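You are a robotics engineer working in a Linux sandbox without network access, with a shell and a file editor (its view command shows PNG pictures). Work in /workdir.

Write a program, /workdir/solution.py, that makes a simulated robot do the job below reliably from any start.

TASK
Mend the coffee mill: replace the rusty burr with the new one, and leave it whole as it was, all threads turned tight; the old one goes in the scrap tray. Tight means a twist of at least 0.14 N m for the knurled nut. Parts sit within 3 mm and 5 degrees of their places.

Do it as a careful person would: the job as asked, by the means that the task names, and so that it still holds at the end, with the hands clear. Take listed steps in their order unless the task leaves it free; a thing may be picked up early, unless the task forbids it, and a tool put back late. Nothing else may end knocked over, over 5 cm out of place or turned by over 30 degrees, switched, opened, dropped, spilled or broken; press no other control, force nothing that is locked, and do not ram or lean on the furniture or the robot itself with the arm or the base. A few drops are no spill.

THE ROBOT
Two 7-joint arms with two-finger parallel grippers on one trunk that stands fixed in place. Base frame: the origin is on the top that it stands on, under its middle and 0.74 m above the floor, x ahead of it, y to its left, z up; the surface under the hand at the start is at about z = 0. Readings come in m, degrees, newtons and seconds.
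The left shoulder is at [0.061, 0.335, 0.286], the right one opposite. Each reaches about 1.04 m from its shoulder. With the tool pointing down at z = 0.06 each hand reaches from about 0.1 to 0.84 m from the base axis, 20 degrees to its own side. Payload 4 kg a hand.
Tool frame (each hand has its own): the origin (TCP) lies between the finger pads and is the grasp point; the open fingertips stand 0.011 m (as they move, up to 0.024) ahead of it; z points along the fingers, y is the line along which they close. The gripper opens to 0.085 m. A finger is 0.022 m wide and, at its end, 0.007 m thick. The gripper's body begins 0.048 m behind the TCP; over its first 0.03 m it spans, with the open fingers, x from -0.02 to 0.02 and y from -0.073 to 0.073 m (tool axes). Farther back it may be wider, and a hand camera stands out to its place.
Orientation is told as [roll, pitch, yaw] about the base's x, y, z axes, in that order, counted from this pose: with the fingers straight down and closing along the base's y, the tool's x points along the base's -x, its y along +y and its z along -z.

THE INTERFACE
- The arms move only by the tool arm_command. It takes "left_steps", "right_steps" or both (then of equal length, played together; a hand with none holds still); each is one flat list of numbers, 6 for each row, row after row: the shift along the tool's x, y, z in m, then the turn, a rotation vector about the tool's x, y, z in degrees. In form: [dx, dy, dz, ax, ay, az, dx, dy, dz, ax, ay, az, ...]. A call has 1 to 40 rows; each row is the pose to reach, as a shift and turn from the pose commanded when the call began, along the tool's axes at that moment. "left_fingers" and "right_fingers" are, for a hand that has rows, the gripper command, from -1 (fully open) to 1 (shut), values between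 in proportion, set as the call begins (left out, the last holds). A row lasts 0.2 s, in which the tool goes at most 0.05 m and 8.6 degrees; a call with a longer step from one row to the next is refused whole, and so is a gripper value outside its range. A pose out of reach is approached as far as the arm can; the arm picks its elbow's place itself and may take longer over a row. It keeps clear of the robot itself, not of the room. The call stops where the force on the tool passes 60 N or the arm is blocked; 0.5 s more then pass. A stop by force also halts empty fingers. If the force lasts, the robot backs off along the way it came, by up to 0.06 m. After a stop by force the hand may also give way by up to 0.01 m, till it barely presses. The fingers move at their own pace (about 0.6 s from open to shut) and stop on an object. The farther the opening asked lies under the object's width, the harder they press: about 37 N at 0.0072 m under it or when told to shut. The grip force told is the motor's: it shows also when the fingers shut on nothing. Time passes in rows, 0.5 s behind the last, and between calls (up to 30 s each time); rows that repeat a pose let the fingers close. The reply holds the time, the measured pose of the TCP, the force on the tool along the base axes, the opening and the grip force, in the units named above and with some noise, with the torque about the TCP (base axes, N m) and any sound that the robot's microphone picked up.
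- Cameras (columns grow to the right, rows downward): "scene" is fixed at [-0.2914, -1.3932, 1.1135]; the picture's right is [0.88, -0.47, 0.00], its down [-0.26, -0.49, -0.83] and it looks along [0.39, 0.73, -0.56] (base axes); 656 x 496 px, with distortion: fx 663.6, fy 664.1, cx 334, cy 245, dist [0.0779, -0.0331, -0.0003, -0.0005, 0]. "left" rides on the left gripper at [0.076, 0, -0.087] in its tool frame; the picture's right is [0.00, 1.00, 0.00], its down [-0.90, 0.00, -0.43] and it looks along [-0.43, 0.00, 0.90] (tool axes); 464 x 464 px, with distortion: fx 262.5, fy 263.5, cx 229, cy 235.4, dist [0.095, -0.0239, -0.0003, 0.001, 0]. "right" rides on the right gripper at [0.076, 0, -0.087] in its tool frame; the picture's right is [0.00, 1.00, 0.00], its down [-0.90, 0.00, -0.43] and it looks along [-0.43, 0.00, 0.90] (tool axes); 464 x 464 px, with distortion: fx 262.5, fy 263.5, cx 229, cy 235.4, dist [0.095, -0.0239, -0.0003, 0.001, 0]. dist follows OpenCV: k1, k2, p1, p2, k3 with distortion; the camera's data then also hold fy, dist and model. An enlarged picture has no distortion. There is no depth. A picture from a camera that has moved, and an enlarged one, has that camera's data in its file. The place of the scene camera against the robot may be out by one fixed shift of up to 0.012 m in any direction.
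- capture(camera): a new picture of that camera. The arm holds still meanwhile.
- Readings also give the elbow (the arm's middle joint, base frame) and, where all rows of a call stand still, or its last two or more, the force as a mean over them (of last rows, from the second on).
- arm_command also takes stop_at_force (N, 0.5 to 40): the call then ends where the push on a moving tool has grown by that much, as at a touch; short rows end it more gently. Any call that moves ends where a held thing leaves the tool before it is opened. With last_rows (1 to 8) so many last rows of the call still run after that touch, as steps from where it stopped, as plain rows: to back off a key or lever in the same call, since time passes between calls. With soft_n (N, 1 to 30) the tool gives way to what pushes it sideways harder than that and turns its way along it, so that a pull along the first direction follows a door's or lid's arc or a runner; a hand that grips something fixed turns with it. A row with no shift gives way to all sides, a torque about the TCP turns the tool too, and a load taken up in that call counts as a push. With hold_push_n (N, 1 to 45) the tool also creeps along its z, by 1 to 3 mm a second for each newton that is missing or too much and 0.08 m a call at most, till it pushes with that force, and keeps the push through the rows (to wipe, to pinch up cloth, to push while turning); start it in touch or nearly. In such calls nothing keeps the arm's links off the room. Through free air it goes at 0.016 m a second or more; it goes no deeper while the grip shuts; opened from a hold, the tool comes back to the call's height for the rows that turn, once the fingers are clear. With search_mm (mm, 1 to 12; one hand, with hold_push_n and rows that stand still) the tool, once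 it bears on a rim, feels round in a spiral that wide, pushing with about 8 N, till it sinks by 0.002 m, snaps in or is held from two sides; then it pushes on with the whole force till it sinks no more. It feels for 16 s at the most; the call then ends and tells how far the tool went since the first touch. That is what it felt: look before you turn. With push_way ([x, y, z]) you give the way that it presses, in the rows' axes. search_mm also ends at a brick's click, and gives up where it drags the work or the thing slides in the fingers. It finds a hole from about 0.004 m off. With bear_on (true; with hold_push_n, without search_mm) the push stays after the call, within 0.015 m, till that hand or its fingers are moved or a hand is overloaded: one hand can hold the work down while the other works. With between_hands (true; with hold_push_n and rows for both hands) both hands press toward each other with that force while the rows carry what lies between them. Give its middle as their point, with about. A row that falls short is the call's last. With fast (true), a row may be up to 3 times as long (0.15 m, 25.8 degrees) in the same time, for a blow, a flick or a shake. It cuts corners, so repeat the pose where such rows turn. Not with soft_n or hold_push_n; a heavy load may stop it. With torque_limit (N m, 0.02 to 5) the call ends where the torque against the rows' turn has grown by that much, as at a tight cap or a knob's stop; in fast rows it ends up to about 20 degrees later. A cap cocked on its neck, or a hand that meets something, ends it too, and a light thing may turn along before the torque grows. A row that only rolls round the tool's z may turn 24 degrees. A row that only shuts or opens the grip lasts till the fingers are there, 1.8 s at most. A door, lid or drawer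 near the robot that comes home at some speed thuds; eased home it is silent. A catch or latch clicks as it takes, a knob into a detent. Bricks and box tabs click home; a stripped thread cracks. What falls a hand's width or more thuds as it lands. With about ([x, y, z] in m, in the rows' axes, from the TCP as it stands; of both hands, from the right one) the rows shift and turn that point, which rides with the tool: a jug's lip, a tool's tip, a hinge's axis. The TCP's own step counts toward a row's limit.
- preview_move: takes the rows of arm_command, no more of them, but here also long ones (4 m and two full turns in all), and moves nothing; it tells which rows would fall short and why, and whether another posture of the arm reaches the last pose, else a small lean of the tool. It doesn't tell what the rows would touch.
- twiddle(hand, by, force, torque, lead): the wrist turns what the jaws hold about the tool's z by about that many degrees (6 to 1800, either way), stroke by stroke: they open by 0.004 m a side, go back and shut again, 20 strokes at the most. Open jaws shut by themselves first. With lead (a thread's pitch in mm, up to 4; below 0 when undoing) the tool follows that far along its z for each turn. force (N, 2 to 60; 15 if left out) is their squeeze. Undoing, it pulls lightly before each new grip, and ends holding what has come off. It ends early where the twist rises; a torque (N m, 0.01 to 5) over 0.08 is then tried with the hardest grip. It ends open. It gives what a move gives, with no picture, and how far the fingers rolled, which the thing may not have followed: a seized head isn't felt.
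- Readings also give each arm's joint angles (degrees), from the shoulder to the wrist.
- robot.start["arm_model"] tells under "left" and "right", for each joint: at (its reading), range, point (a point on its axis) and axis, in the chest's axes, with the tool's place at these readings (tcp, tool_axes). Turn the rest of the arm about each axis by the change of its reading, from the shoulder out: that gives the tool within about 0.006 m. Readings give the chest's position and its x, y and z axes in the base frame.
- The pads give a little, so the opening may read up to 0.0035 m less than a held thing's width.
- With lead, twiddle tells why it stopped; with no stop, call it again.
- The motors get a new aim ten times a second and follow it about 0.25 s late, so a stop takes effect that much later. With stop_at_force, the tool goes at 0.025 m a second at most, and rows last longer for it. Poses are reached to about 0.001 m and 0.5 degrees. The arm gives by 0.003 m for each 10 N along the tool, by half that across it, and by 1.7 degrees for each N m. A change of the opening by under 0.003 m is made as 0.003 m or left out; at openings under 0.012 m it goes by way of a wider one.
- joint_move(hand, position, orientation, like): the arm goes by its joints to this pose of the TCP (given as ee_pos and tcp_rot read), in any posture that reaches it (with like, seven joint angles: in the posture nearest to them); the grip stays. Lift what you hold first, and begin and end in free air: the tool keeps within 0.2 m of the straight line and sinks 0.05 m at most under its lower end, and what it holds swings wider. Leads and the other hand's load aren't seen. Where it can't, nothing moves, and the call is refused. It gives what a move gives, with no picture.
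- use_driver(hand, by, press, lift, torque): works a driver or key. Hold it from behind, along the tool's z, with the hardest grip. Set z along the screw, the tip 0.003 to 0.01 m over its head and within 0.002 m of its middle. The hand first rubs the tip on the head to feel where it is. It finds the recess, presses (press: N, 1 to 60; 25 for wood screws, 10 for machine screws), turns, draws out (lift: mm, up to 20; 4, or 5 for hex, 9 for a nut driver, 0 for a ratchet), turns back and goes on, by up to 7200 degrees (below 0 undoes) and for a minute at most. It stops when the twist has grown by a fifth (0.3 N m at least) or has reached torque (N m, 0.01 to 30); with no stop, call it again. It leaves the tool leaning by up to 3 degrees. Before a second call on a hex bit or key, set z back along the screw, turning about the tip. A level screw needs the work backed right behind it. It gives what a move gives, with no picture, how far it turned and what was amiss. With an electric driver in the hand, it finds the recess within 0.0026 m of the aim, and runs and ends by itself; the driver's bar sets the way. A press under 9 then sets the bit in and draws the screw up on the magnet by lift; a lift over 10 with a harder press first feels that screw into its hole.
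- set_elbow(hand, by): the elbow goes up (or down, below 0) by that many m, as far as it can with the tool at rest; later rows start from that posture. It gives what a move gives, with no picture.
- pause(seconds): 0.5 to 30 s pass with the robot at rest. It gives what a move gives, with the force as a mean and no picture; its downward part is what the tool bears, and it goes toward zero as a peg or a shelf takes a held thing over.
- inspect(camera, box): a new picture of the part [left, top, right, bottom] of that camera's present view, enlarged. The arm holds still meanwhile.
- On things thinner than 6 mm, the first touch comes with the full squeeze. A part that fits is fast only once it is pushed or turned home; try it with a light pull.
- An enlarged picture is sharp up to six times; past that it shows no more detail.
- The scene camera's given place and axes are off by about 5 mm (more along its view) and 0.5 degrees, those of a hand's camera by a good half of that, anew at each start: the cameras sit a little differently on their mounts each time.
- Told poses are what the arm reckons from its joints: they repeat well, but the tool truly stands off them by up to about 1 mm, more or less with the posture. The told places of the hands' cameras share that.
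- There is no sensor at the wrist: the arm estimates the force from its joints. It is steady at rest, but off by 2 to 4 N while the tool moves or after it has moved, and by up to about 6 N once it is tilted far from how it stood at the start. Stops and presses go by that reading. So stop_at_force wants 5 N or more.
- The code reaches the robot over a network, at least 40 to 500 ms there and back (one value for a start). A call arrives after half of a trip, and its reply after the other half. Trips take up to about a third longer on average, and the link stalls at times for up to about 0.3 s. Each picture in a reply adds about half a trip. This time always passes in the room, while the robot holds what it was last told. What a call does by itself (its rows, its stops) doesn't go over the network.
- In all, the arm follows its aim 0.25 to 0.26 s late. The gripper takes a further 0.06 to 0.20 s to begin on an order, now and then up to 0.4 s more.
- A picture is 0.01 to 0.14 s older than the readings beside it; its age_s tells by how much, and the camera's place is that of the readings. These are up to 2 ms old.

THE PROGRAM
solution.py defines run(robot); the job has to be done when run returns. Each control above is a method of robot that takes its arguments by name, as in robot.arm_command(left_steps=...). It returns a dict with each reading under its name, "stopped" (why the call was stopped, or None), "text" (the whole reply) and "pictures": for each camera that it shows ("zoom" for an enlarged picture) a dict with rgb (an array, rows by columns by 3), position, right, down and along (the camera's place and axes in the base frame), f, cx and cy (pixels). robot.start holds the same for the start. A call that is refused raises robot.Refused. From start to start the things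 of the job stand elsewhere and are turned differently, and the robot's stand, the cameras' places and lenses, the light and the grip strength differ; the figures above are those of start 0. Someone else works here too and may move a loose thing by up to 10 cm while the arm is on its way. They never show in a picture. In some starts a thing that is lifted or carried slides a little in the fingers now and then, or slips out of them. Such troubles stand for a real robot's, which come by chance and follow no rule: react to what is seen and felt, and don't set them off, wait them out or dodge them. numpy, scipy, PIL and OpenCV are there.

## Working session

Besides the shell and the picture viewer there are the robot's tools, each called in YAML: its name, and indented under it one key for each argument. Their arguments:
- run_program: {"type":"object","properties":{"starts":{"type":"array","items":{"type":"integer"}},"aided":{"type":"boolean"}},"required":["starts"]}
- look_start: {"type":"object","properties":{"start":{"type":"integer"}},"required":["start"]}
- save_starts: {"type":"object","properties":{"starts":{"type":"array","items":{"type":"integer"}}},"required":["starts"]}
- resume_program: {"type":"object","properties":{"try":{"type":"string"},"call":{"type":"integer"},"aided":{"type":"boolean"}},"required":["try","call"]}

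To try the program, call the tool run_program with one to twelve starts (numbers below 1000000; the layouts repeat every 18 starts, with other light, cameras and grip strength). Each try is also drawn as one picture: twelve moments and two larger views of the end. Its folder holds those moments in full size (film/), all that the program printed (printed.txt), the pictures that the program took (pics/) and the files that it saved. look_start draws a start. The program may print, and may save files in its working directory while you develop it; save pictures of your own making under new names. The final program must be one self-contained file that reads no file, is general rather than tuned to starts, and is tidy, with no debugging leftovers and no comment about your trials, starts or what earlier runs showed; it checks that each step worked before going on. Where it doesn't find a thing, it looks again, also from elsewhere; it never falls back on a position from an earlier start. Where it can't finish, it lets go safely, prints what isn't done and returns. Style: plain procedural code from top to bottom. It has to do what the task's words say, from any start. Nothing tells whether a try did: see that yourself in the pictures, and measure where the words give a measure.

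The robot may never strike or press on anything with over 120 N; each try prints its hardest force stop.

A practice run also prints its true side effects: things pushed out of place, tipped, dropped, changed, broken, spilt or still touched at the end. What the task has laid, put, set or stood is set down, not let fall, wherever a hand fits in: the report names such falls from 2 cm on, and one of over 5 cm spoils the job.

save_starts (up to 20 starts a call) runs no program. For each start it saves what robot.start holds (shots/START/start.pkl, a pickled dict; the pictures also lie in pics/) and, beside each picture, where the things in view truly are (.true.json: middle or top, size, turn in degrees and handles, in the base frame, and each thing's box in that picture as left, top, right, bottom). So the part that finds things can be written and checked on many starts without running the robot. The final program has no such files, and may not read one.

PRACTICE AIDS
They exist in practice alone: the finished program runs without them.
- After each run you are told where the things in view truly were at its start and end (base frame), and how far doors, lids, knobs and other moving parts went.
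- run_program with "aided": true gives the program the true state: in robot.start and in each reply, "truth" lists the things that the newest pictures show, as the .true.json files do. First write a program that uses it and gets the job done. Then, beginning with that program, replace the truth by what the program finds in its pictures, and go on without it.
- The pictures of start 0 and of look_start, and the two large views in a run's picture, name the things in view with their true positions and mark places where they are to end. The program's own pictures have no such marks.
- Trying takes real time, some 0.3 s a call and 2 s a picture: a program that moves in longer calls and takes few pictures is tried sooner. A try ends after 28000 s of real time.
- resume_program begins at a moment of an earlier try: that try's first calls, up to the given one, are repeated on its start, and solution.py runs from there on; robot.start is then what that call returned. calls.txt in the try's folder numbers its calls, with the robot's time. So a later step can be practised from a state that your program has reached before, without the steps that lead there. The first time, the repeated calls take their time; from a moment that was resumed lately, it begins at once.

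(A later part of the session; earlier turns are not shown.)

run_program:
  starts: [94,95,96,97,98,99,100,101,102,103,104,105]
  aided: true

```text
start 94: the program ran to its end; ended at 729 s after 445 calls; force stops 0; side effects: none; picture: runs/072_start94/film.png
truly, at the start (base frame, m): coffee mill middle [0.161, 0.084, 0.103], turned -123.0 degrees; grounds drawer middle [0.146, 0.094, 0.044], turned -123.0 degrees; new burr middle [0.299, -0.022, 0.041], turned -102.0 degrees; copper hopper middle [0.161, 0.084, 0.144], turned -123.0 degrees; mill crank middle [0.138, 0.047, 0.201], turned -123.0 degrees; knurled nut middle [0.161, 0.084, 0.205], turned -123.0 degrees; rusty burr middle [0.161, 0.084, 0.154], turned -123.0 degrees; handmill scrap top [0.79, -0.03, 0.004], turned -10.0 degrees; leaflet middle [0.471, -0.127, 0.133], turned -90.0 degrees; stoneware weight middle [0.345, 0.353, 0.013], turned -90.0 degrees
truly, at the end (base frame, m): coffee mill middle [0.161, 0.084, 0.103], turned -123.0 degrees; grounds drawer middle [0.146, 0.094, 0.044], turned -123.0 degrees; new burr middle [0.161, 0.084, 0.154], turned -123.0 degrees; copper hopper middle [0.16, 0.085, 0.144], turned -124.0 degrees; mill crank middle [0.136, 0.048, 0.201], turned -124.0 degrees; knurled nut middle [0.161, 0.084, 0.205], turned 40.0 degrees; rusty burr middle [0.79, -0.029, 0.045], turned -147.0 degrees
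The hopper is not in the fingers; looking for it.
  from [349 201  40] call 222
  search hopper up [342 198   0]  | true 343,199 z[0.0, 0.063] y-37.0 t0
The mill is mended; its nut took a twist of 0.60 N m.

start 95: the program ran to its end; ended at 699 s after 464 calls; force stops 0; side effects: none; picture: runs/072_start95/film.png
truly, at the start (base frame, m): coffee mill middle [0.626, 0.467, 0.103], turned 153.0 degrees; grounds drawer middle [0.634, 0.483, 0.044], turned 153.0 degrees; new burr middle [0.791, 0.491, 0.041], turned 40.0 degrees; copper hopper middle [0.626, 0.467, 0.144], turned 153.0 degrees; mill crank middle [0.587, 0.487, 0.201], turned 153.0 degrees; knurled nut middle [0.626, 0.467, 0.205], turned 153.0 degrees; rusty burr middle [0.626, 0.467, 0.154], turned 153.0 degrees; handmill scrap top [0.233, 0.064, 0.004], turned -145.0 degrees; orange t-shirt middle [0.512, -0.168, 0.036], its own corners (two of the hem, then the upper outer ends) [[0.459, -0.227, 0.005], [0.505, -0.171, 0.005], [0.616, -0.203, 0.005], [0.419, -0.153, 0.005]], the middle of its top edge [0.588, -0.125, 0.009], 20% lying open; leaflet middle [0.363, 0.237, 0.133], turned 140.0 degrees; enamel basin middle [0.516, -0.177, 0.04], turned -45.0 degrees; red mailer left inner wall middle [0.387, -0.543, 0.002], turned to 0.0 degrees (shut 90.0, open 0.0)
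truly, at the end (base frame, m): coffee mill middle [0.626, 0.467, 0.103], turned 153.0 degrees; grounds drawer middle [0.634, 0.483, 0.044], turned 153.0 degrees; new burr middle [0.626, 0.467, 0.154], turned 62.0 degrees; copper hopper middle [0.626, 0.468, 0.144], turned 154.0 degrees; mill crank middle [0.588, 0.489, 0.201], turned 151.0 degrees; knurled nut middle [0.626, 0.467, 0.205], turned 47.0 degrees; rusty burr middle [0.234, 0.064, 0.045], turned 133.0 degrees
truly, parts that move: red mailer left inner wall turns from 90 (shut) to 0 (open) degrees: 0 at the start, 0 to 0 on the way, 0 at the end
The rusty burr is not in the fingers; looking for it.
  from [627 468 231] call 168
  search rusty burr up [626 469 114]  | true 626,467 z[0.113, 0.195] y139.0 t0
The mill is mended; its nut took a twist of 0.30 N m.

start 96: the program ran to its end; ended at 660 s after 428 calls; force stops 0; side effects: none; picture: runs/072_start96/film.png
truly, at the start (base frame, m): coffee mill middle [0.202, -0.056, 0.103], turned -93.0 degrees; grounds drawer middle [0.184, -0.055, 0.044], turned -93.0 degrees; new burr middle [0.196, 0.176, 0.041], turned 7.0 degrees; copper hopper middle [0.202, -0.056, 0.144], turned -93.0 degrees; mill crank middle [0.199, -0.1, 0.201], turned -93.0 degrees; knurled nut middle [0.202, -0.056, 0.205], turned -93.0 degrees; rusty burr middle [0.202, -0.056, 0.154], turned -93.0 degrees; leaflet middle [0.566, -0.067, 0.133], turned -97.0 degrees
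truly, at the end (base frame, m): coffee mill middle [0.202, -0.056, 0.103], turned -93.0 degrees; grounds drawer middle [0.184, -0.055, 0.044], turned -93.0 degrees; new burr middle [0.202, -0.056, 0.154], turned 0.0 degrees; copper hopper middle [0.203, -0.055, 0.144], turned -91.0 degrees; mill crank middle [0.201, -0.099, 0.201], turned -92.0 degrees; knurled nut middle [0.202, -0.056, 0.205], turned 72.0 degrees
The mill is mended; its nut took a twist of 0.60 N m.

start 97: the program ran to its end; ended at 713 s after 397 calls; force stops 0; side effects: none; picture: runs/072_start97/film.png
truly, at the start (base frame, m): coffee mill middle [0.631, 0.506, 0.103], turned 107.0 degrees; grounds drawer middle [0.648, 0.512, 0.044], turned 107.0 degrees; new burr middle [0.843, 0.411, 0.041], turned 134.0 degrees; copper hopper middle [0.631, 0.506, 0.144], turned 107.0 degrees; mill crank middle [0.618, 0.548, 0.201], turned 107.0 degrees; knurled nut middle [0.631, 0.506, 0.205], turned 107.0 degrees; rusty burr middle [0.631, 0.506, 0.154], turned 107.0 degrees; handmill scrap top [0.269, 0.099, 0.004], turned -145.0 degrees; scrap tray middle [0.269, 0.099, 0.014], turned -145.0 degrees; leaflet middle [0.349, 0.402, 0.133], turned 134.0 degrees; orange t-shirt middle [0.547, -0.133, 0.036], its own corners (two of the hem, then the upper outer ends) [[0.494, -0.192, 0.005], [0.54, -0.135, 0.005], [0.651, -0.167, 0.005], [0.454, -0.117, 0.005]], the middle of its top edge [0.623, -0.09, 0.009], 20% lying open; enamel basin middle [0.552, -0.141, 0.04], turned -45.0 degrees
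truly, at the end (base frame, m): coffee mill middle [0.631, 0.506, 0.103], turned 107.0 degrees; grounds drawer middle [0.648, 0.512, 0.044], turned 107.0 degrees; new burr middle [0.631, 0.507, 0.154], turned 109.0 degrees; copper hopper middle [0.631, 0.506, 0.144], turned 109.0 degrees; mill crank middle [0.618, 0.548, 0.201], turned 107.0 degrees; knurled nut middle [0.631, 0.506, 0.205], turned 11.0 degrees; rusty burr middle [0.269, 0.098, 0.045], turned 97.0 degrees; handmill scrap top [0.269, 0.099, 0.004], turned -145.0 degrees
The mill is mended; its nut took a twist of 0.44 N m.

start 98: the program ran to its end; ended at 2804 s after 1251 calls; force stops 0; side effects: none; picture: runs/072_start98/film.png
truly, at the start (base frame, m): coffee mill middle [0.183, -0.076, 0.103], turned -143.0 degrees; grounds drawer middle [0.172, -0.062, 0.044], turned -143.0 degrees; new burr middle [0.067, 0.101, 0.041], turned 81.0 degrees; copper hopper middle [0.183, -0.076, 0.144], turned -143.0 degrees; mill crank middle [0.148, -0.102, 0.201], turned -143.0 degrees; knurled nut middle [0.183, -0.076, 0.205], turned -143.0 degrees; rusty burr middle [0.183, -0.076, 0.154], turned -143.0 degrees; handmill scrap top [0.74, -0.08, 0.004], turned -10.0 degrees; leaflet middle [0.42, -0.152, 0.133], turned -82.0 degrees
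truly, at the end (base frame, m): coffee mill middle [0.183, -0.076, 0.103], turned -143.0 degrees; grounds drawer middle [0.172, -0.062, 0.044], turned -143.0 degrees; new burr middle [0.217, 0.057, 0.014], turned 78.0 degrees; copper hopper middle [0.429, 0.201, 0.031], turned -139.0 degrees; mill crank middle [0.21, -0.281, 0.019], turned -160.0 degrees; knurled nut middle [0.289, 0.14, 0.009], turned 138.0 degrees; rusty burr middle [0.739, -0.078, 0.045], turned -109.0 degrees
truly, parts that move: red mailer left inner wall turns from 90 (shut) to 0 (open) degrees: 0 at the start, 0 to 0 on the way, 0 at the end; red mailer left wall top turns from 90 (shut) to 0 (open) degrees: 0 at the start, 0 to 0 on the way, 0 at the end; red mailer left back ear turns from 90 (shut) to 0 (open) degrees: 0 at the start, 0 to 0 on the way, 0 at the end; red mailer left lid wing turns from 90 (shut) to 0 (open) degrees: 0 at the start, 0 to 0 on the way, 0 at the end; red mailer left outer wall turns from 90 (shut) to 0 (open) degrees: -0 at the start, -0 to -0 on the way, -0 at the end
The new burr is not in the fingers; looking for it.
  from [119  59 127] call 248
  search new burr 0 [213  52   0]  | true 217,57 z[-0.02, 0.048] y78.0 t100
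The new burr is not in the fingers; looking for it.
  from [213  52   0] call 348
  search new burr 0 [212  52   0]  | true 217,57 z[-0.02, 0.048] y78.0 t100
The new burr is not in the fingers; looking for it.
  from [212  52   0] call 596
  search new burr lost [212  52   0]  | true 217,57 z[-0.02, 0.048] y78.0 t100
Could not find the new burr again: the new burr is nowhere to be seen.
  search new burr lost [212  52   0]  | true 217,57 z[-0.02, 0.048] y78.0 t100
Could not find the new burr again: the new burr is nowhere to be seen.
  search new burr lost [212  52   0]  | true 217,57 z[-0.02, 0.048] y78.0 t100
Could not find the new burr again: the new burr is nowhere to be seen.
Not done: find the new burr again; put on the new burr; put on the hopper; put on the crank; put on the nut and turn it tight; check the mill.

start 99: the program ran to its end; ended at 752 s after 490 calls; force stops 0; side effects: none; picture: runs/072_start99/film.png
truly, at the start (base frame, m): coffee mill middle [0.231, -0.046, 0.103], turned -133.0 degrees; grounds drawer middle [0.218, -0.034, 0.044], turned -133.0 degrees; new burr middle [0.128, 0.125, 0.041], turned -48.0 degrees; copper hopper middle [0.231, -0.046, 0.144], turned -133.0 degrees; mill crank middle [0.201, -0.078, 0.201], turned -133.0 degrees; knurled nut middle [0.231, -0.046, 0.205], turned -133.0 degrees; rusty burr middle [0.231, -0.046, 0.154], turned -133.0 degrees; leaflet middle [0.508, -0.171, 0.133], turned -89.0 degrees; stoneware weight middle [0.295, 0.303, 0.013], turned -90.0 degrees
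truly, at the end (base frame, m): coffee mill middle [0.231, -0.046, 0.103], turned -133.0 degrees; grounds drawer middle [0.218, -0.034, 0.044], turned -133.0 degrees; new burr middle [0.231, -0.046, 0.154], turned -42.0 degrees; copper hopper middle [0.23, -0.046, 0.144], turned -131.0 degrees; mill crank middle [0.201, -0.077, 0.201], turned -133.0 degrees; knurled nut middle [0.231, -0.046, 0.205], turned 57.0 degrees; rusty burr middle [0.739, -0.079, 0.045], turned -148.0 degrees; handmill scrap top [0.74, -0.08, 0.004], turned -10.0 degrees
The nut is not in the fingers; looking for it.
  from [339   9   0] call 308
  search nut up [339   9   0]  | true 340,8 z[0.0, 0.018] y21.0 t0
The mill is mended; its nut took a twist of 0.49 N m.

start 100: the program ran to its end; ended at 695 s after 464 calls; force stops 0; side effects: none; picture: runs/072_start100/film.png
truly, at the start (base frame, m): coffee mill middle [0.243, -0.079, 0.103], turned -32.0 degrees; grounds drawer middle [0.234, -0.095, 0.044], turned -32.0 degrees; new burr middle [0.22, 0.124, 0.041], turned -139.0 degrees; copper hopper middle [0.243, -0.079, 0.144], turned -32.0 degrees; mill crank middle [0.281, -0.103, 0.201], turned -32.0 degrees; knurled nut middle [0.243, -0.08, 0.205], turned -32.0 degrees; rusty burr middle [0.243, -0.08, 0.154], turned -32.0 degrees; stoneware weight middle [0.345, 0.253, 0.013], turned -90.0 degrees; leaflet middle [0.579, -0.168, 0.133], turned -95.0 degrees
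truly, at the end (base frame, m): coffee mill middle [0.243, -0.08, 0.103], turned -32.0 degrees; grounds drawer middle [0.234, -0.095, 0.044], turned -32.0 degrees; new burr middle [0.243, -0.08, 0.154], turned -120.0 degrees; copper hopper middle [0.243, -0.08, 0.144], turned -32.0 degrees; mill crank middle [0.28, -0.103, 0.201], turned -32.0 degrees; knurled nut middle [0.243, -0.08, 0.205], turned 124.0 degrees
The mill is mended; its nut took a twist of 0.28 N m.

start 101: the program ran to its end; ended at 761 s after 430 calls; force stops 0; side effects: none; picture: runs/072_start101/film.png
truly, at the start (base frame, m): coffee mill middle [0.643, 0.433, 0.103], turned 144.0 degrees; grounds drawer middle [0.654, 0.447, 0.044], turned 144.0 degrees; new burr middle [0.812, 0.235, 0.041], turned -164.0 degrees; copper hopper middle [0.643, 0.433, 0.144], turned 144.0 degrees; mill crank middle [0.608, 0.459, 0.201], turned 144.0 degrees; knurled nut middle [0.643, 0.433, 0.205], turned 144.0 degrees; rusty burr middle [0.643, 0.433, 0.154], turned 144.0 degrees; handmill scrap top [0.233, 0.064, 0.004], turned -145.0 degrees; leaflet middle [0.32, 0.353, 0.133], turned 140.0 degrees; scrap tray middle [0.233, 0.064, 0.014], turned -145.0 degrees; orange t-shirt middle [0.512, -0.168, 0.036], its own corners (two of the hem, then the upper outer ends) [[0.459, -0.227, 0.005], [0.505, -0.171, 0.005], [0.616, -0.203, 0.005], [0.419, -0.153, 0.005]], the middle of its top edge [0.588, -0.125, 0.009], 20% lying open; enamel basin middle [0.516, -0.177, 0.04], turned -45.0 degrees
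truly, at the end (base frame, m): coffee mill middle [0.644, 0.433, 0.103], turned 144.0 degrees; grounds drawer middle [0.654, 0.447, 0.044], turned 144.0 degrees; new burr middle [0.644, 0.432, 0.154], turned -128.0 degrees; copper hopper middle [0.644, 0.433, 0.144], turned 150.0 degrees; mill crank middle [0.61, 0.46, 0.201], turned 140.0 degrees; knurled nut middle [0.644, 0.433, 0.205], turned 26.0 degrees; rusty burr middle [0.233, 0.064, 0.045], turned 144.0 degrees; handmill scrap top [0.233, 0.064, 0.004], turned -145.0 degrees
The nut is not in the fingers; looking for it.
  from [423 481  40] call 271
  search nut up [452 519   0]  | true 450,520 z[0.0, 0.018] y26.0 t0
The mill is mended; its nut took a twist of 0.36 N m.

start 102: the program ran to its end; ended at 808 s after 406 calls; force stops 0; side effects: none; picture: runs/072_start102/film.png
truly, at the start (base frame, m): coffee mill middle [0.503, -0.3, 0.103], turned 94.0 degrees; grounds drawer middle [0.521, -0.299, 0.044], turned 94.0 degrees; new burr middle [0.173, -0.227, 0.041], turned 99.0 degrees; copper hopper middle [0.503, -0.3, 0.144], turned 94.0 degrees; mill crank middle [0.501, -0.257, 0.201], turned 94.0 degrees; knurled nut middle [0.503, -0.3, 0.205], turned 94.0 degrees; rusty burr middle [0.503, -0.3, 0.154], turned 94.0 degrees; leaflet middle [0.361, 0.021, 0.133], turned 42.0 degrees
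truly, at the end (base frame, m): coffee mill middle [0.504, -0.3, 0.103], turned 94.0 degrees; grounds drawer middle [0.522, -0.299, 0.044], turned 94.0 degrees; new burr middle [0.503, -0.3, 0.154], turned -176.0 degrees; copper hopper middle [0.504, -0.3, 0.144], turned 94.0 degrees; mill crank middle [0.501, -0.257, 0.201], turned 93.0 degrees; knurled nut middle [0.504, -0.3, 0.205], turned -22.0 degrees; rusty burr middle [0.027, 0.156, 0.045], turned 85.0 degrees; handmill scrap top [0.028, 0.156, 0.004], turned 125.0 degrees
The mill is mended; its nut took a twist of 0.54 N m.

start 103: the program ran to its end; ended at 739 s after 438 calls; force stops 0; side effects: none; picture: runs/072_start103/film.png
truly, at the start (base frame, m): coffee mill middle [0.228, -0.067, 0.103], turned -92.0 degrees; grounds drawer middle [0.21, -0.066, 0.044], turned -92.0 degrees; new burr middle [0.281, 0.076, 0.041], turned 91.0 degrees; copper hopper middle [0.228, -0.067, 0.144], turned -92.0 degrees; mill crank middle [0.226, -0.111, 0.201], turned -92.0 degrees; knurled nut middle [0.228, -0.067, 0.205], turned -92.0 degrees; rusty burr middle [0.228, -0.067, 0.154], turned -92.0 degrees; handmill scrap top [0.79, -0.13, 0.004], turned -10.0 degrees; stoneware weight middle [0.345, 0.253, 0.013], turned -90.0 degrees; leaflet middle [0.47, -0.254, 0.133], turned -82.0 degrees; screw lid middle [0.255, 0.325, 0.022], turned -90.0 degrees; press grid middle [0.36, 0.34, 0.016], turned -90.0 degrees
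truly, at the end (base frame, m): coffee mill middle [0.228, -0.067, 0.103], turned -92.0 degrees; grounds drawer middle [0.21, -0.066, 0.044], turned -92.0 degrees; new burr middle [0.228, -0.067, 0.154], turned 89.0 degrees; copper hopper middle [0.227, -0.066, 0.144], turned -90.0 degrees; mill crank middle [0.227, -0.11, 0.201], turned -92.0 degrees; knurled nut middle [0.228, -0.067, 0.205], turned 159.0 degrees; rusty burr middle [0.792, -0.13, 0.045], turned -82.0 degrees
The mill is mended; its nut took a twist of 0.39 N m.

start 104: the program ran to its end; ended at 793 s after 386 calls; force stops 0; side effects: none; picture: runs/072_start104/film.png
truly, at the start (base frame, m): coffee mill middle [0.428, 0.258, 0.103], turned -141.0 degrees; grounds drawer middle [0.416, 0.272, 0.044], turned -141.0 degrees; new burr middle [0.623, 0.195, 0.041], turned -164.0 degrees; copper hopper middle [0.428, 0.258, 0.144], turned -141.0 degrees; mill crank middle [0.393, 0.231, 0.201], turned -141.0 degrees; knurled nut middle [0.428, 0.258, 0.205], turned -141.0 degrees; rusty burr middle [0.428, 0.258, 0.154], turned -141.0 degrees; leaflet middle [0.304, -0.142, 0.133], turned 179.0 degrees
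truly, at the end (base frame, m): coffee mill middle [0.427, 0.258, 0.103], turned -141.0 degrees; grounds drawer middle [0.416, 0.272, 0.044], turned -141.0 degrees; new burr middle [0.427, 0.259, 0.154], turned -139.0 degrees; copper hopper middle [0.426, 0.258, 0.144], turned -142.0 degrees; mill crank middle [0.394, 0.231, 0.201], turned -141.0 degrees; knurled nut middle [0.427, 0.258, 0.205], turned -9.0 degrees; rusty burr middle [0.321, -0.34, 0.045], turned -132.0 degrees
The mill is mended; its nut took a twist of 0.24 N m.

start 105: the program ran to its end; ended at 755 s after 469 calls; force stops 0; side effects: none; picture: runs/072_start105/film.png
truly, at the start (base frame, m): coffee mill middle [0.167, -0.009, 0.103], turned -126.0 degrees; grounds drawer middle [0.153, 0.001, 0.044], turned -126.0 degrees; new burr middle [0.324, 0.115, 0.041], turned -56.0 degrees; copper hopper middle [0.167, -0.009, 0.144], turned -126.0 degrees; mill crank middle [0.142, -0.045, 0.201], turned -126.0 degrees; knurled nut middle [0.167, -0.009, 0.205], turned -126.0 degrees; rusty burr middle [0.167, -0.009, 0.154], turned -126.0 degrees; handmill scrap top [0.79, -0.03, 0.004], turned -10.0 degrees; leaflet middle [0.44, -0.211, 0.133], turned -88.0 degrees
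truly, at the end (base frame, m): coffee mill middle [0.167, -0.009, 0.103], turned -126.0 degrees; grounds drawer middle [0.152, 0.001, 0.044], turned -126.0 degrees; new burr middle [0.167, -0.009, 0.154], turned -36.0 degrees; copper hopper middle [0.167, -0.01, 0.144], turned -126.0 degrees; mill crank middle [0.14, -0.044, 0.201], turned -128.0 degrees; knurled nut middle [0.167, -0.009, 0.205], turned 66.0 degrees
The crank is not in the fingers; looking for it.
  from [150 241   0] call 245
  search crank up [150 241   0]  | true 115,217 z[0.0, 0.038] y-145.0 t0
The mill is mended; its nut took a twist of 0.64 N m.
```

```bash
cd /workdir && ls && wc -l src/* && cat f.sh tr.sh build.sh && ./f.sh 072_start98 "SLIP" 40 | cut -c1-220
```

```text
body.py
build.sh
cal.py
data.py
dv.py
ed.py
f.sh
geo.py
lib_dev.py
mont.py
my
pics
runs
shots
solution.py
src
start0
t1.py
t10.py
t11.py
t12.py
t13.py
t14.py
t15.py
t16.py
t17.py
t18.py
t19.py
t2.py
t20.py
t21.py
t22.py
t23.py
t24.py
t25.py
t26.py
t27.py
t28.py
t29.py
t3.py
t30.py
t31.py
t32.py
t4.py
t5.py
t6.py
t7.py
t8.py
t9.py
tr.sh
   30 src/a_head.py
  231 src/b_motion.py
  186 src/c_vision.py
  202 src/d_things.py
  223 src/e_room.py
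  236 src/f_look.py
  287 src/g_steps.py
  187 src/h_fallen.py
  171 src/k_job.py
  144 src/z_dev.py
 1897 total
#!/bin/bash
grep -v 'best_of\|\. travel\|^ *File\|^    \+[a-z~^].*[(^~]\|Traceback\|^$' runs/$1/trace.txt | sed -n "/${2:-.}/,\$p" | awk '/#[0-9]/{printf "%s ", $1; next}{print}' | sed 's/  */ /g; s/ t0.0)/)/g; s/el0.[0-9]*//' | cut -c1-200 | head -${3:-60}
#!/bin/bash
# tr.sh run [from-pattern] [n]
grep -v '#[0-9]' runs/$1/trace.txt | grep -v 'best_of\|\. travel\|closer_look \[[a-z]* mill.* 0\.[5-9][0-9]*\]' | sed -e 's/ el0\.[0-9]* *//; s/ t0\.0)/)/g; s/\(left\|right\) //; s/stopped in row/row/; s/; the commanded.*//' | awk -v p="${2:-.}" 'f||$0~p{f=1;print}' | cut -c1-170 | head -${3:-60}
#!/bin/bash
# ./build.sh | ./build.sh final | ./build.sh 'RESUME=(run,call,lambda S:S[k:])'
cd /workdir
if [ "$1" = final ]; then cat src/[a-y]_*.py > solution.py; else cat src/[a-z]_*.py > solution.py; 
python - "$1" <<'PY'
import sys,os
a=sys.argv[1]
if os.path.isfile(a): a=open(a).read()
s=open('solution.py').read(); open('solution.py','w').write(s.replace('#RESUME_HERE',a))
PY
fi
python -c "import ast;ast.parse(open('solution.py').read())" && wc -l solution.py
SLIP new burr P(119.1,58.9,127.4 y7.0 t1.1) t=408.5 r T(118.7,57.7,192.4 y-123 l14.9) F[-0.7, 1.5, -0.5] o0.0 g33.9  stopped in row 4 (right hand): the held thing left the tool; the commanded pose is 
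STATE 250 ('find_again', ('new burr',))
> is_on_spindle [new burr]
#101 #102 #103 #104 #105 #106 #107 . closer_look [right mill P(182.8,-76.6,0.0 y36.8)] -> [P(181.7,-75.8,0.0 y36.8) 0.8952] | true 183,-76 z[0.0, 0.206] y-143.0 t0
< is_on_spindle -> False t=432.9 r T(223.4,-95.1,339.9 y-25 l0.2) F[0.6, 1.9, -2.3] o0.0848 g0.0  
#108 #109 #110 #111 #112 #113 best_rest [0.119, 0.059, 0.0] -> 0.0000 None
#114 #115 #116 #117 #118 #119 best_rest [0.182, -0.076, 0.113] -> 0.0000 None
#120 . newly_covered [new burr ] -> [[-0.051, 0.267, 0.0] [0.177, 0.502, 0.0] [0.206, 0.063, 0.0] [0.206, 0.251, 0.0]] t=497.6 l T(170.0,-33.1,339.1 y107 l0.3) F[-1.0, 0.0, 2.2] o0.0372 g0.0  
#121 #122 #123 #124 #125 #126 best_rest [0.206, 0.063, 0.0] -> 0.5420 P(213.3,52.3,0.0 y-9.8)
> take_off [hopper]
 > grasp [hopper]
#127 #128 . closer_look [left hopper P(329.8,159.3,0.0 y-139.9)] -> [P(328.5,159.5,0.0 y-139.9) 0.8203] | true 328,160 z[0.0, 0.063] y-138.0 t0
#129 . closer_look [left hopper P(328.5,159.5,0.0 y-139.9)] -> [P(329.9,160.4,0.0 y-139.9) 0.8160] | true 328,160 z[0.0, 0.063] y-138.0 t0
 . lower [T(338.6,210.3,72.5 y170 l11.5)] -> 0.0004 t=531.4 l T(338.7,210.0,72.9 y170 l11.6) F[-1.8, 1.1, 0.2] o0.0231 g0.0  
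 < grasp -> None t=532.4 l T(338.6,210.2,72.7 y170 l11.4) F[-2.1, 1.6, 0.6] o0.0036 g39.4  
#130 . check_hold [] -> True | true 330,161 z[0.04, 0.105] y-137.0 t1
 > park []
 . carry [P(430.0,200.0,40.0 y-140.0)] -> True t=536.6 l T(438.3,250.1,111.5 y170 l11.6) F[-3.5, -1.6, -1.4] o0.0036 g39.3  
#131 . check_hold [] -> True | true 429,201 z[0.038, 0.103] y-137.0 t1
 . lower [T(438.8,249.9,69.5 y170 l11.5)] -> 0.0028 t=539.8 l T(439.8,251.1,72.3 y170 l11.9) F[-2.7, 2.4, 5.8] o0.0036 g39.3  
 . release [0.0000] -> None t=543.0 l T(441.8,265.3,143.2 y170 l11.8) F[-2.0, 1.5, -0.3] o0.0229 g0.1  
#132 . closer_look [left hopper P(431.2,200.6,0.0 y-139.7)] -> [P(430.7,201.0,0.0 y-139.7) 0.8061] | true 429,201 z[0.0, 0.063] y-139.0 t0
 < park -> None t=543.0 l T(441.8,265.3,143.2 y170 l11.8) F[-2.0, 1.5, -0.3] o0.0229 g0.1  
< take_off -> None t=543.0 l T(441.8,265.3,143.2 y170 l11.8) F[-2.0, 1.5, -0.3] o0.0229 g0.1  
> take_off [nut]
 > grasp [nut]
#133 #134 . closer_look [left nut P(229.3,99.6,0.0 y-20.4)] -> [P(228.3,98.7,0.0 y-20.4) 0.7114] | true 229,99 z[0.0, 0.018] y131.0 t0
#135 . closer_look [left nut P(228.3,98.7,0.0 y-20.4)] -> [P(229.5,99.8,0.0 y-20.4) 0.8597] | true 229,99 z[0.0, 0.018] y131.0 t0
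 . lower [T(229.5,99.8,26.0 y-110 l0.0)] -> 0.0000 t=558.9 l T(229.2,99.4,26.0 y-111 l0.3) F[-2.8, -0.6, 1.4] o0.046 g0.1  
 < grasp -> None t=560.0 l T(229.2,99.5,26.0 y-111 l0.3) F[-2.6, -0.6, 1.7] o0.0279 g42.8  
#136 . check_hold [] -> True | true 229,99 z[0.04, 0.058] y131.0 t0
 > park []
 . carry [P(290.0,140.0,40.0 y-20.0)] -> True t=563.5 l T(289.9,140.7,66.0 y-110 l0.2) F[-0.2, -0.5, 0.3] o0.0275 g42.7  
#137 . check_hold [] -> True | true 289,140 z[0.04, 0.058] y138.0 t0
 . lower [T(290.0,140.0,23.0 y-110 l0.0)] -> 0.0031 t=568.2 l T(289.4,140.0,26.1 y-110 l0.1) F[-1.9, 0.1, -0.2] o0.0275 g42.5  
 . release [0.0000] -> None t=570.7 l T(289.4,140.3,101.3 y-110 l0.3) F[-3.1, 1.3, -2.0] o0.0456 g0.1  
#138 . closer_look [left nut P(289.4,139.9,0.0 y-19.7)] -> [P(289.9,140.4,0.0 y-19.7) 0.8771] | true 289,140 z[0.0, 0.018] y138.0 t0
 < park -> None t=570.7 l T(289.4,140.3,101.3 y-110 l0.3) F[-3.1, 1.3, -2.0] o0.0456 g0.1  
< take_off -> None t=570.7 l T(289.4,140.3,101.3 y-110 l0.3) F[-3.1, 1.3, -2.0] o0.0456 g0.1  
STATE 336 ('turn_over', ('new burr',))
```

```bash
cd /workdir && cat src/a_head.py src/b_motion.py src/c_vision.py
```

```text
"""Mend the coffee mill: nut, crank and hopper off, burrs swapped, all put back and the nut turned tight."""
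from collections import Counter
from types import SimpleNamespace

import cv2
import numpy as np
from scipy import ndimage, sparse, spatial
from scipy.sparse.csgraph import dijkstra
from scipy.spatial.transform import Rotation

# ---------------------------------------------------------------- the robot (m, degrees)

HANDS = ("left", "right")
SHOULDER = {"left": np.array([0.061, 0.335, 0.286]), "right": np.array([0.061, -0.335, 0.286])}
UPPER_ARM, FOREARM, WRIST_TO_TCP = 0.421, 0.314, 0.309
FULL_OPENING, FINGERTIP = 0.085, 0.024
FINGERS_DOWN = np.diag([-1.0, 1.0, -1.0])
ORIGIN, UP = np.zeros(3), np.array([0.0, 0.0, 1.0])
TRAVEL_Z, LOOK_Z = 0.38, 0.34
EASY, TIGHTEST = 0.03, -0.016       # margins of room round the hand
TRIES, SETBACKS = 5, 3


class Unfinished(Exception):
    """A step could not be done."""


class Lost(Exception):
    """The named thing has left the fingers, or is not where it was."""


# ---------------------------------------------------------------- poses
# A pose is a pair of place and axes. Most of these functions also take whole arrays of poses.

def length(vectors):
    return np.linalg.norm(vectors, axis=-1)


def turned(rotvec):
    rotvec = np.array(rotvec, float)
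    return Rotation.from_rotvec(rotvec.reshape(-1, 3), degrees=True).as_matrix().reshape(rotvec.shape + (3,))


def rotvec_of(matrix):
    return Rotation.from_matrix(matrix).as_rotvec(degrees=True)


def heading(angle):
    return np.stack([np.cos(np.radians(angle)), np.sin(np.radians(angle)), 0.0 * angle], -1)


def wrapped(angle, period=360.0):
    return (angle + period / 2) % period - period / 2


def at(place, z):
    return np.array([place[0], place[1], z])


def apart(place, other):
    return length((place - other)[..., :2])


def upright(place, yaw):
    return np.array(place, float), turned(np.multiply.outer(yaw, UP))


def yaw_of(thing):
    return np.degrees(np.arctan2(thing[1][..., 1, 0], thing[1][..., 0, 0]))


def tilt_of(thing):
    """The angle between a pose's z and the vertical, whichever way it points."""
    return np.degrees(np.arccos(np.minimum(np.abs(thing[1][..., 2, 2]), 1)))


def angle_between(one, other):
    return np.degrees(np.arccos(np.clip((np.sum(one[1] * other[1], (-2, -1)) - 1) / 2, -1, 1)))


def joined(frame, inner):
    """A pose told in a frame, as seen from outside of that frame."""
    return frame[0] + (frame[1] @ inner[0][..., None])[..., 0], frame[1] @ inner[1]


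def inverse(frame):
    return -frame[1].T @ frame[0], frame[1].T


def spun(thing, angle):
    return joined(thing, upright(ORIGIN, angle))


def raised(thing, height):
    return thing[0] + height * UP, thing[1]


def backed(tool, distance):
    return tool[0] - distance * tool[1][..., 2], tool[1]


def stacked(poses):
    return np.array([place for place, _ in poses]), np.array([axes for _, axes in poses])


def azimuth(hand, place):
    return np.degrees(np.arctan2(place[..., 1] - SHOULDER[hand][1], place[..., 0] - SHOULDER[hand][0]))


def tool_axes(yaw, lean=ORIGIN):
    """Fingers down, turned by yaw about the vertical and then leant by a level rotation vector."""
    return turned(lean) @ turned(np.multiply.outer(yaw, UP)) @ FINGERS_DOWN


def yaw_and_lean(axes):
    pivot = np.cross(-UP, axes[..., 2])
    lean = pivot * (np.degrees(np.arctan2(length(pivot), -axes[..., 2, 2])) / (length(pivot) + 1e-9))[..., None]
    level = turned(-lean) @ axes
    return np.degrees(np.arctan2(-level[..., 1, 0], -level[..., 0, 0])), lean


def wrist_turn(hand, place, axes):
    """The tool's yaw against the arm's plane: 180 has the camera outside, 0 and 360 are past the wrist's end."""
    return (yaw_and_lean(axes)[0] - azimuth(hand, place - WRIST_TO_TCP * axes[..., 2])) % 360


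def arm_points(hand, place, axes):
    """Elbow and wrist of the arm with its elbow up."""
    shoulder, wrist = SHOULDER[hand], place - WRIST_TO_TCP * axes[..., 2]
    span = length(wrist - shoulder)[..., None]
    along = (wrist - shoulder) / span
    across = UP - along * along[..., 2:]
    foot = np.clip((UPPER_ARM ** 2 - FOREARM ** 2 + span ** 2) / (2 * span), 0, UPPER_ARM)
    return shoulder + foot * along + np.sqrt(UPPER_ARM ** 2 - foot ** 2) * across / length(across)[..., None], wrist


def overreach(hand, place, axes):
    """How far (m) a pose lies outside of what the arm reaches with ease; below 0 inside."""
    elbow, wrist = arm_points(hand, place, axes)
    span = length(wrist - SHOULDER[hand])
    bend = np.degrees(np.arccos(np.clip(np.sum((wrist - elbow) * axes[..., 2], -1) / length(wrist - elbow), -1, 1)))
    return np.max([span - 0.710, 0.265 - span, 0.17 - apart(wrist, SHOULDER[hand]), (bend - 108) * 0.004], 0)


def eased(hand, place, axes):
    """The same axes, leant from or to the shoulder just as far as the place asks for."""
    leant = turned(np.outer(sorted(range(-30, 51, 2), key=abs), heading(azimuth(hand, place) - 90))) @ axes
    return leant[np.maximum(overreach(hand, place, leant), 0).argmin()]


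def above(hand, tool):
    """A pose high above a tool pose, leaning little, so that the camera sees what is below."""
    yaw, lean = yaw_and_lean(tool[1])
    place = at(tool[0], LOOK_Z)
    return place, eased(hand, place, tool_axes(yaw, lean * min(1, 16 / (length(lean) + 1e-9))))


def coordinates(hand, tool):
    """Place, yaw and lean of a tool pose in one row; between two such rows the wrist stays within its range."""
    yaw, lean = yaw_and_lean(tool[1])
    middle = azimuth(hand, tool[0] - WRIST_TO_TCP * tool[1][:, 2]) + 180
    return np.r_[tool[0], middle + wrapped(yaw - middle), lean]


def tool_at(rows):
    return rows[..., :3], tool_axes(rows[..., 3], rows[..., 4:])


def path_between(hand, start, goal, step=0.045, turn=8.0):
    """Poses on a straight line."""
    first, last = coordinates(hand, start), coordinates(hand, goal)
    rows = np.linspace(first, last, 21)
    sweep = 20 * angle_between(tool_at(rows[:-1]), tool_at(rows[1:])).max()
    count = int(max(length(goal[0] - start[0]) / step, sweep / turn)) + 1
    return [tool_at(row) for row in np.linspace(first, last, count + 1)[1:]]


# ---------------------------------------------------------------- moves

def pose(job, hand):
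    turn = Rotation.from_euler("xyz", job.reply[hand + "_tcp_rot"], degrees=True).as_matrix()
    return np.array(job.reply[hand + "_ee_pos"]), turn @ FINGERS_DOWN


def opening(job):
    return job.reply[job.hand + "_opening"]


def held_pose(job):
    return joined(pose(job, job.hand), inverse(job.grip))


def outcome(job):
    """Why the last move stopped early, or None. Raises Lost if the fingers have lost their part."""
    name = job.held
    if name and (opening(job) < 0.002 or "left the tool" in str(job.reply["stopped"])):
        job.things[name], job.held = held_pose(job), None
        raise Lost(name)
    return job.reply["stopped"]


def play(job, hand, path, gap=None, **options):
    """Take the hand through a list of poses. Returns why the robot stopped early, or None."""
    if gap is not None:
        options[hand + "_fingers"] = float(np.clip(1 - 2 * gap / FULL_OPENING, -1, 1))
    for first in range(0, len(path), 40):
        place, axes = pose(job, hand)
        rows = [np.r_[(aim[0] - place) @ axes, rotvec_of(axes.T @ aim[1])] for aim in path[first:first + 40]]
        job.reply = job.robot.arm_command(**{hand + "_steps": np.ravel(rows).tolist()}, **options)
        if job.reply["stopped"]:
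            break
    return outcome(job)


def move(job, hand, place, axes=None, step=0.045, turn=8.0, wait=0, rest=0, **options):
    """A straight move, with rows at rest before (for the fingers) and after it."""
    start = pose(job, hand)
    path = path_between(hand, start, (place, start[1] if axes is None else axes), step, turn)
    return play(job, hand, [start] * wait + path + path[-1:] * rest, **options)


def swing(job, hand, place, axes):
    """Through free air by the joints, ending with the elbow up and the arm in one upright plane."""
    elbow, wrist = arm_points(hand, place, axes)
    bearing = azimuth(hand, wrist)
    slopes = [np.degrees(np.arctan2(link @ heading(bearing), link[2]))
              for link in (elbow - SHOULDER[hand], wrist - elbow, axes[:, 2])]
    mirror = 1 if hand == "right" else -1
    joints = [mirror * bearing, slopes[0], 0, slopes[1] - slopes[0], 0, (slopes[2] - slopes[1]) % 360,
              mirror * (wrist_turn(hand, place, axes) - 180)]
    angles = Rotation.from_matrix(axes @ FINGERS_DOWN).as_euler("xyz", degrees=True)
    try:
        job.reply = job.robot.joint_move(hand=hand, position=place.tolist(), orientation=angles.tolist(),
                                         like=[float(joint) for joint in joints])
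    except job.robot.Refused:
        return move(job, hand, place, axes)
    return outcome(job)


def go_over(job, hand, place, axes, height):
    """Up, across above everything, and down to the pose. Returns why the robot stopped early, or None."""
    start, start_axes = pose(job, hand)
    stopped = None
    if start[2] < height - 0.01:
        stopped = move(job, hand, at(start, height), eased(hand, at(start, height), start_axes))
    high = at(place, max(place[2], height))
    stopped = stopped or swing(job, hand, high, eased(hand, high, axes))
    if place[2] < height:
        stopped = stopped or move(job, hand, place, axes)
    return stopped


def has_arrived(job, hand, place, stopped):
    return not stopped and length(pose(job, hand)[0] - place) < 0.02


def travel(job, hand, place, axes, height=TRAVEL_Z):
    """Take the empty hand to a pose, with a second try if it falls short."""
    if not any(has_arrived(job, hand, place, go_over(job, hand, place, axes, height + more)) for more in (0, 0.08)):
        raise Unfinished(f"the {hand} hand did not get to {np.round(place, 3)}")


# ---------------------------------------------------------------- pictures

def view_of(picture, mount):
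    """A picture with its camera's data; mount is the camera's own shift and turn from its told pose."""
    axes = np.array([picture["right"], picture["down"], picture["along"]], float).T
    return SimpleNamespace(
        rgb=np.asarray(picture["rgb"], np.float32), position=np.array(picture["position"], float),
        axes=Rotation.from_matrix(axes).as_matrix(), focal=np.array([picture["f"], picture.get("fy", picture["f"])]),
        middle=np.array([picture["cx"], picture["cy"]]) - 0.5, bend=np.array(picture.get("dist", [0.0] * 5), float),
        mount=mount)


def seen_from(frame, view):
    """The same view, told in another frame."""
    position, axes = joined(inverse(frame), (view.position, view.axes))
    return SimpleNamespace(**{**vars(view), "position": position, "axes": axes})


def camera_pose(view):
    """The camera's place and axes, put right by what is known of its mount."""
    return view.position + view.axes @ view.mount[:3], view.axes @ turned(view.mount[3:])


def pixels(view, points):
    place, axes = camera_pose(view)
    local = (points - place) @ axes
    x, y = np.moveaxis(np.clip(local[..., :2] / np.maximum(local[..., 2:], 1e-3), -1.3, 1.3), -1, 0)
    k1, k2, p1, p2 = view.bend[:4]
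    square = x * x + y * y
    stretch = 1 + k1 * square + k2 * square ** 2
    bent = np.stack([x * stretch + 2 * p1 * x * y + p2 * (square + 2 * x * x),
                     y * stretch + 2 * p2 * x * y + p1 * (square + 2 * y * y)], -1)
    return bent * view.focal + view.middle


def sampled(image, spots):
    """The image at a 2-d array of pixel positions, zero outside of it."""
    return cv2.remap(image, np.ascontiguousarray(spots, np.float32), None, cv2.INTER_LINEAR)


def blurred(image, sigma):
    return cv2.GaussianBlur(image, (0, 0), sigma)


def level_grid(middle, reach, cell, z):
    """Points of a level square, indexed by x and then y."""
    steps = np.arange(-round(reach / cell), round(reach / cell) + 1) * cell
    x, y = np.meshgrid(middle[0] + steps, middle[1] + steps, indexing="ij")
    return np.stack([x, y, np.full_like(x, z)], -1)


def tints(view):
    """How green and how red each pixel is, whatever the brightness."""
    red, green, blue = np.moveaxis(np.log(blurred(view.rgb, 0.8) + 12), -1, 0)
    return green - (red + blue) / 2, red - green


def bare_table(view):
    """Mask of the pixels that show the table's smooth green top."""
    greenness = tints(view)[0]
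    smooth = np.log(blurred(view.rgb, 0.9) + 25)
    slope = np.hypot(*np.gradient(smooth, axis=(0, 1))).max(-1)
    likely = (greenness > 0.05) & (slope < 0.02)
    if likely.mean() < 0.02:
        return np.zeros(likely.shape, np.float32)
    usual = np.median(greenness[likely])
    mask = (greenness > 0.62 * usual) & (greenness < 1.75 * usual) & (slope < 0.022 + 2 * np.median(slope[likely]))
    patches = ndimage.label(cv2.morphologyEx(mask.astype(np.uint8), cv2.MORPH_OPEN, np.ones((7, 7))))[0]
    return ((np.bincount(patches.ravel()) > 500)[patches] & (patches > 0)).astype(np.float32)


# ---------------------------------------------------------------- finding a shape by its edges
# A shape is an array of edge points: x, y, z, the edge's direction, and the side from which it shows.

ALWAYS, NEAR_SIDE, FAR_SIDE = 0, 1, -1


def ring(radius, z, count, shows=ALWAYS, x=0.0, y=0.0):
    angles = np.arange(count) * 2 * np.pi / count
    cos, sin, zero = np.cos(angles), np.sin(angles), np.zeros(count)
    return np.c_[x + radius * cos, y + radius * sin, z + zero, -sin, cos, zero, shows + zero]


def line(start, end, count, shows=ALWAYS):
    way = np.subtract(end, start)
    shares = 0.06 + 0.88 * (np.arange(count)[:, None] + 0.5) / count
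    return np.c_[start + shares * way, np.tile(way / np.linalg.norm(way), (count, 1)), np.full(count, shows)]


def oblong(half_x, half_y, z, count, shows=ALWAYS):
    corners = [(half_x, half_y, z), (-half_x, half_y, z), (-half_x, -half_y, z), (half_x, -half_y, z)]
    return np.vstack([line(corners[index - 1], corners[index], count, shows) for index in range(4)])


def placed(shape, thing):
    return np.c_[thing[0] + shape[:, :3] @ thing[1].T, shape[:, 3:6] @ thing[1].T, shape[:, 6]]


def matches(view, shape, symmetry, middle, reach, cell, count):
    """The upright poses around a place at which a shape's edges match the picture best."""
    radius = np.linalg.norm(shape[:, :2], axis=1).max()
    yaws = np.arange(0, max(symmetry, 0.1), min(np.degrees(1.5 * cell / radius), 10))
    margin = int(radius / cell) + 2
    size = 2 * round(reach / cell) + 1
    depth = np.linalg.norm(view.position - middle)
    image = blurred(view.rgb, max(0.3, 0.4 * cell * view.focal[0] / depth))
    inside = cv2.erode(np.ones(image.shape[:2], np.float32), np.ones((9, 9)), borderValue=0)
    maps = np.zeros((len(yaws), size, size), np.float32)
    heights = np.round(shape[:, 2] / (2 * cell))
    for height in np.unique(heights):
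        level = shape[heights == height]
        z = level[:, 2].mean()
        spots = pixels(view, level_grid(middle, (size // 2 + margin) * cell, cell, middle[2] + z))
        slope_x, slope_y = np.gradient(sampled(image, spots), axis=(0, 1))
        flow = ((slope_x + 1j * slope_y) ** 2).sum(-1) * (sampled(inside, spots) > 0.99)
        flow /= np.abs(flow) + 60
        real, imaginary = blurred(flow.real.copy(), 0.7), blurred(flow.imag.copy(), 0.7)
        for index, yaw in enumerate(yaws):
            turn = np.exp(1j * np.radians(yaw))
            offsets = (level[:, 0] + 1j * level[:, 1]) * turn / cell
            ways = ((level[:, 3] + 1j * level[:, 4]) * turn) ** 2
            for offset, way in zip(offsets, ways.astype(np.complex64)):
                x, y = margin + round(offset.real), margin + round(offset.imag)
                maps[index] -= way.real * real[x:x + size, y:y + size] + way.imag * imaginary[x:x + size, y:y + size]
    best = maps.max(0)
    peaks = np.argwhere(best == ndimage.maximum_filter(best, 9))
    peaks = peaks[np.argsort(-best[tuple(peaks.T)])[:count]]
    return [upright(middle + np.r_[peak - len(best) // 2, 0] * cell, yaws[maps[:, peak[0], peak[1]].argmax()])
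            for peak in peaks]


def edge_offsets(view, shape, thing, window):
    """For each point of a placed shape: where it is, the way across its edge, how far off the picture's edge
    lies that way, and how distinct that edge is (0 to 1)."""
    edges = placed(shape, thing)
    facing = np.sum(np.cross(edges[:, 3:6], thing[1][:, 2]) * (view.position - edges[:, :3]), axis=1)
    points, ways = np.hsplit(edges[edges[:, 6] * facing >= 0, :6], 2)
    sights = points - camera_pose(view)[0]
    across = np.cross(sights, ways)
    across /= np.linalg.norm(across, axis=1, keepdims=True)
    pixel = np.median(sights @ view.axes[:, 2]) / view.focal[0]
    step = max(window / 12, pixel / 2)
    steps = np.arange(-int(window / step) - 2, int(window / step) + 3) * step
    probes = points[:, None] + steps[:, None] * across[:, None]
    image = blurred(view.rgb, max(0.7, 0.8 * step / pixel))
    spots = [pixels(view, probes + slide * pixel * ways[:, None]) for slide in (-2, 0, 2)]
    slopes = np.linalg.norm(np.gradient(np.mean([sampled(image, spot) for spot in spots], 0), axis=1), axis=-1)
    slopes *= max(1, pixel / step)
    is_peak = (slopes[:, 1:-1] >= slopes[:, :-2]) & (slopes[:, 1:-1] > slopes[:, 2:])
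    rating = np.sqrt(slopes[:, 1:-1]) * is_peak * np.exp(-0.7 * (steps[1:-1] / window) ** 2)
    peak = rating.argmax(1) + 1
    before, top, after = (slopes[np.arange(len(peak)), peak + shift] for shift in (-1, 0, 1))
    offsets = steps[peak] + step * np.clip((after - before) / (2 * np.maximum(2 * top - before - after, 1e-6)), -1, 1)
    seen = ((spots[1] > 3) & (spots[1] < np.array(view.rgb.shape[1::-1]) - 4)).all((1, 2)) & is_peak.any(1)
    return points, across, offsets, np.clip((top - 2) / 6, 0, 1) * seen


def fitted(views, shape, thing, slack, windows, mount_slack=None):
    """Move a shape onto the pictures' edges. slack tells how far it may be off (3 shifts in m, 3 turns in
    degrees); with mount_slack the camera's mount is fitted as well. Returns the pose and the share of edges found."""
    free_mount = mount_slack is not None
    stiffness = 0.001 / np.r_[slack, mount_slack if free_mount else np.ones(6)]
    change, start, mount = np.zeros(12), thing, views[0].mount
    for window in np.repeat(windows, 2):
        rows, offsets, weights = [], [], []
        for view in views:
            points, across, offset, weight = edge_offsets(view, shape, thing, window)
            place, axes = camera_pose(view)
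            camera = -np.c_[across @ axes, np.radians(np.cross(points - place, across)) @ axes] * free_mount
            rows.append(np.c_[across, np.radians(np.cross(points - thing[0], across)), camera])
            offsets.append(offset)
            weights.append(weight)
        rows, offsets, weights = np.vstack(rows), np.concatenate(offsets), np.concatenate(weights)
        step = np.zeros(12)
        for scale in (1.0, 0.6, 0.4, 0.3):
            trust = weights / (1 + ((offsets - rows @ step) / (scale * window)) ** 2) ** 2
            step = np.linalg.solve(rows.T * trust @ rows + np.diag(stiffness ** 2),
                                   rows.T * trust @ offsets - stiffness ** 2 * change)
        change += step
        thing = start[0] + change[:3], turned(change[3:6]) @ start[1]
        if free_mount:
            for view in views:
                view.mount = mount + change[6:]
    return thing, np.mean(weights * (np.abs(offsets - rows @ step) < 0.4 * windows[-1]))
```

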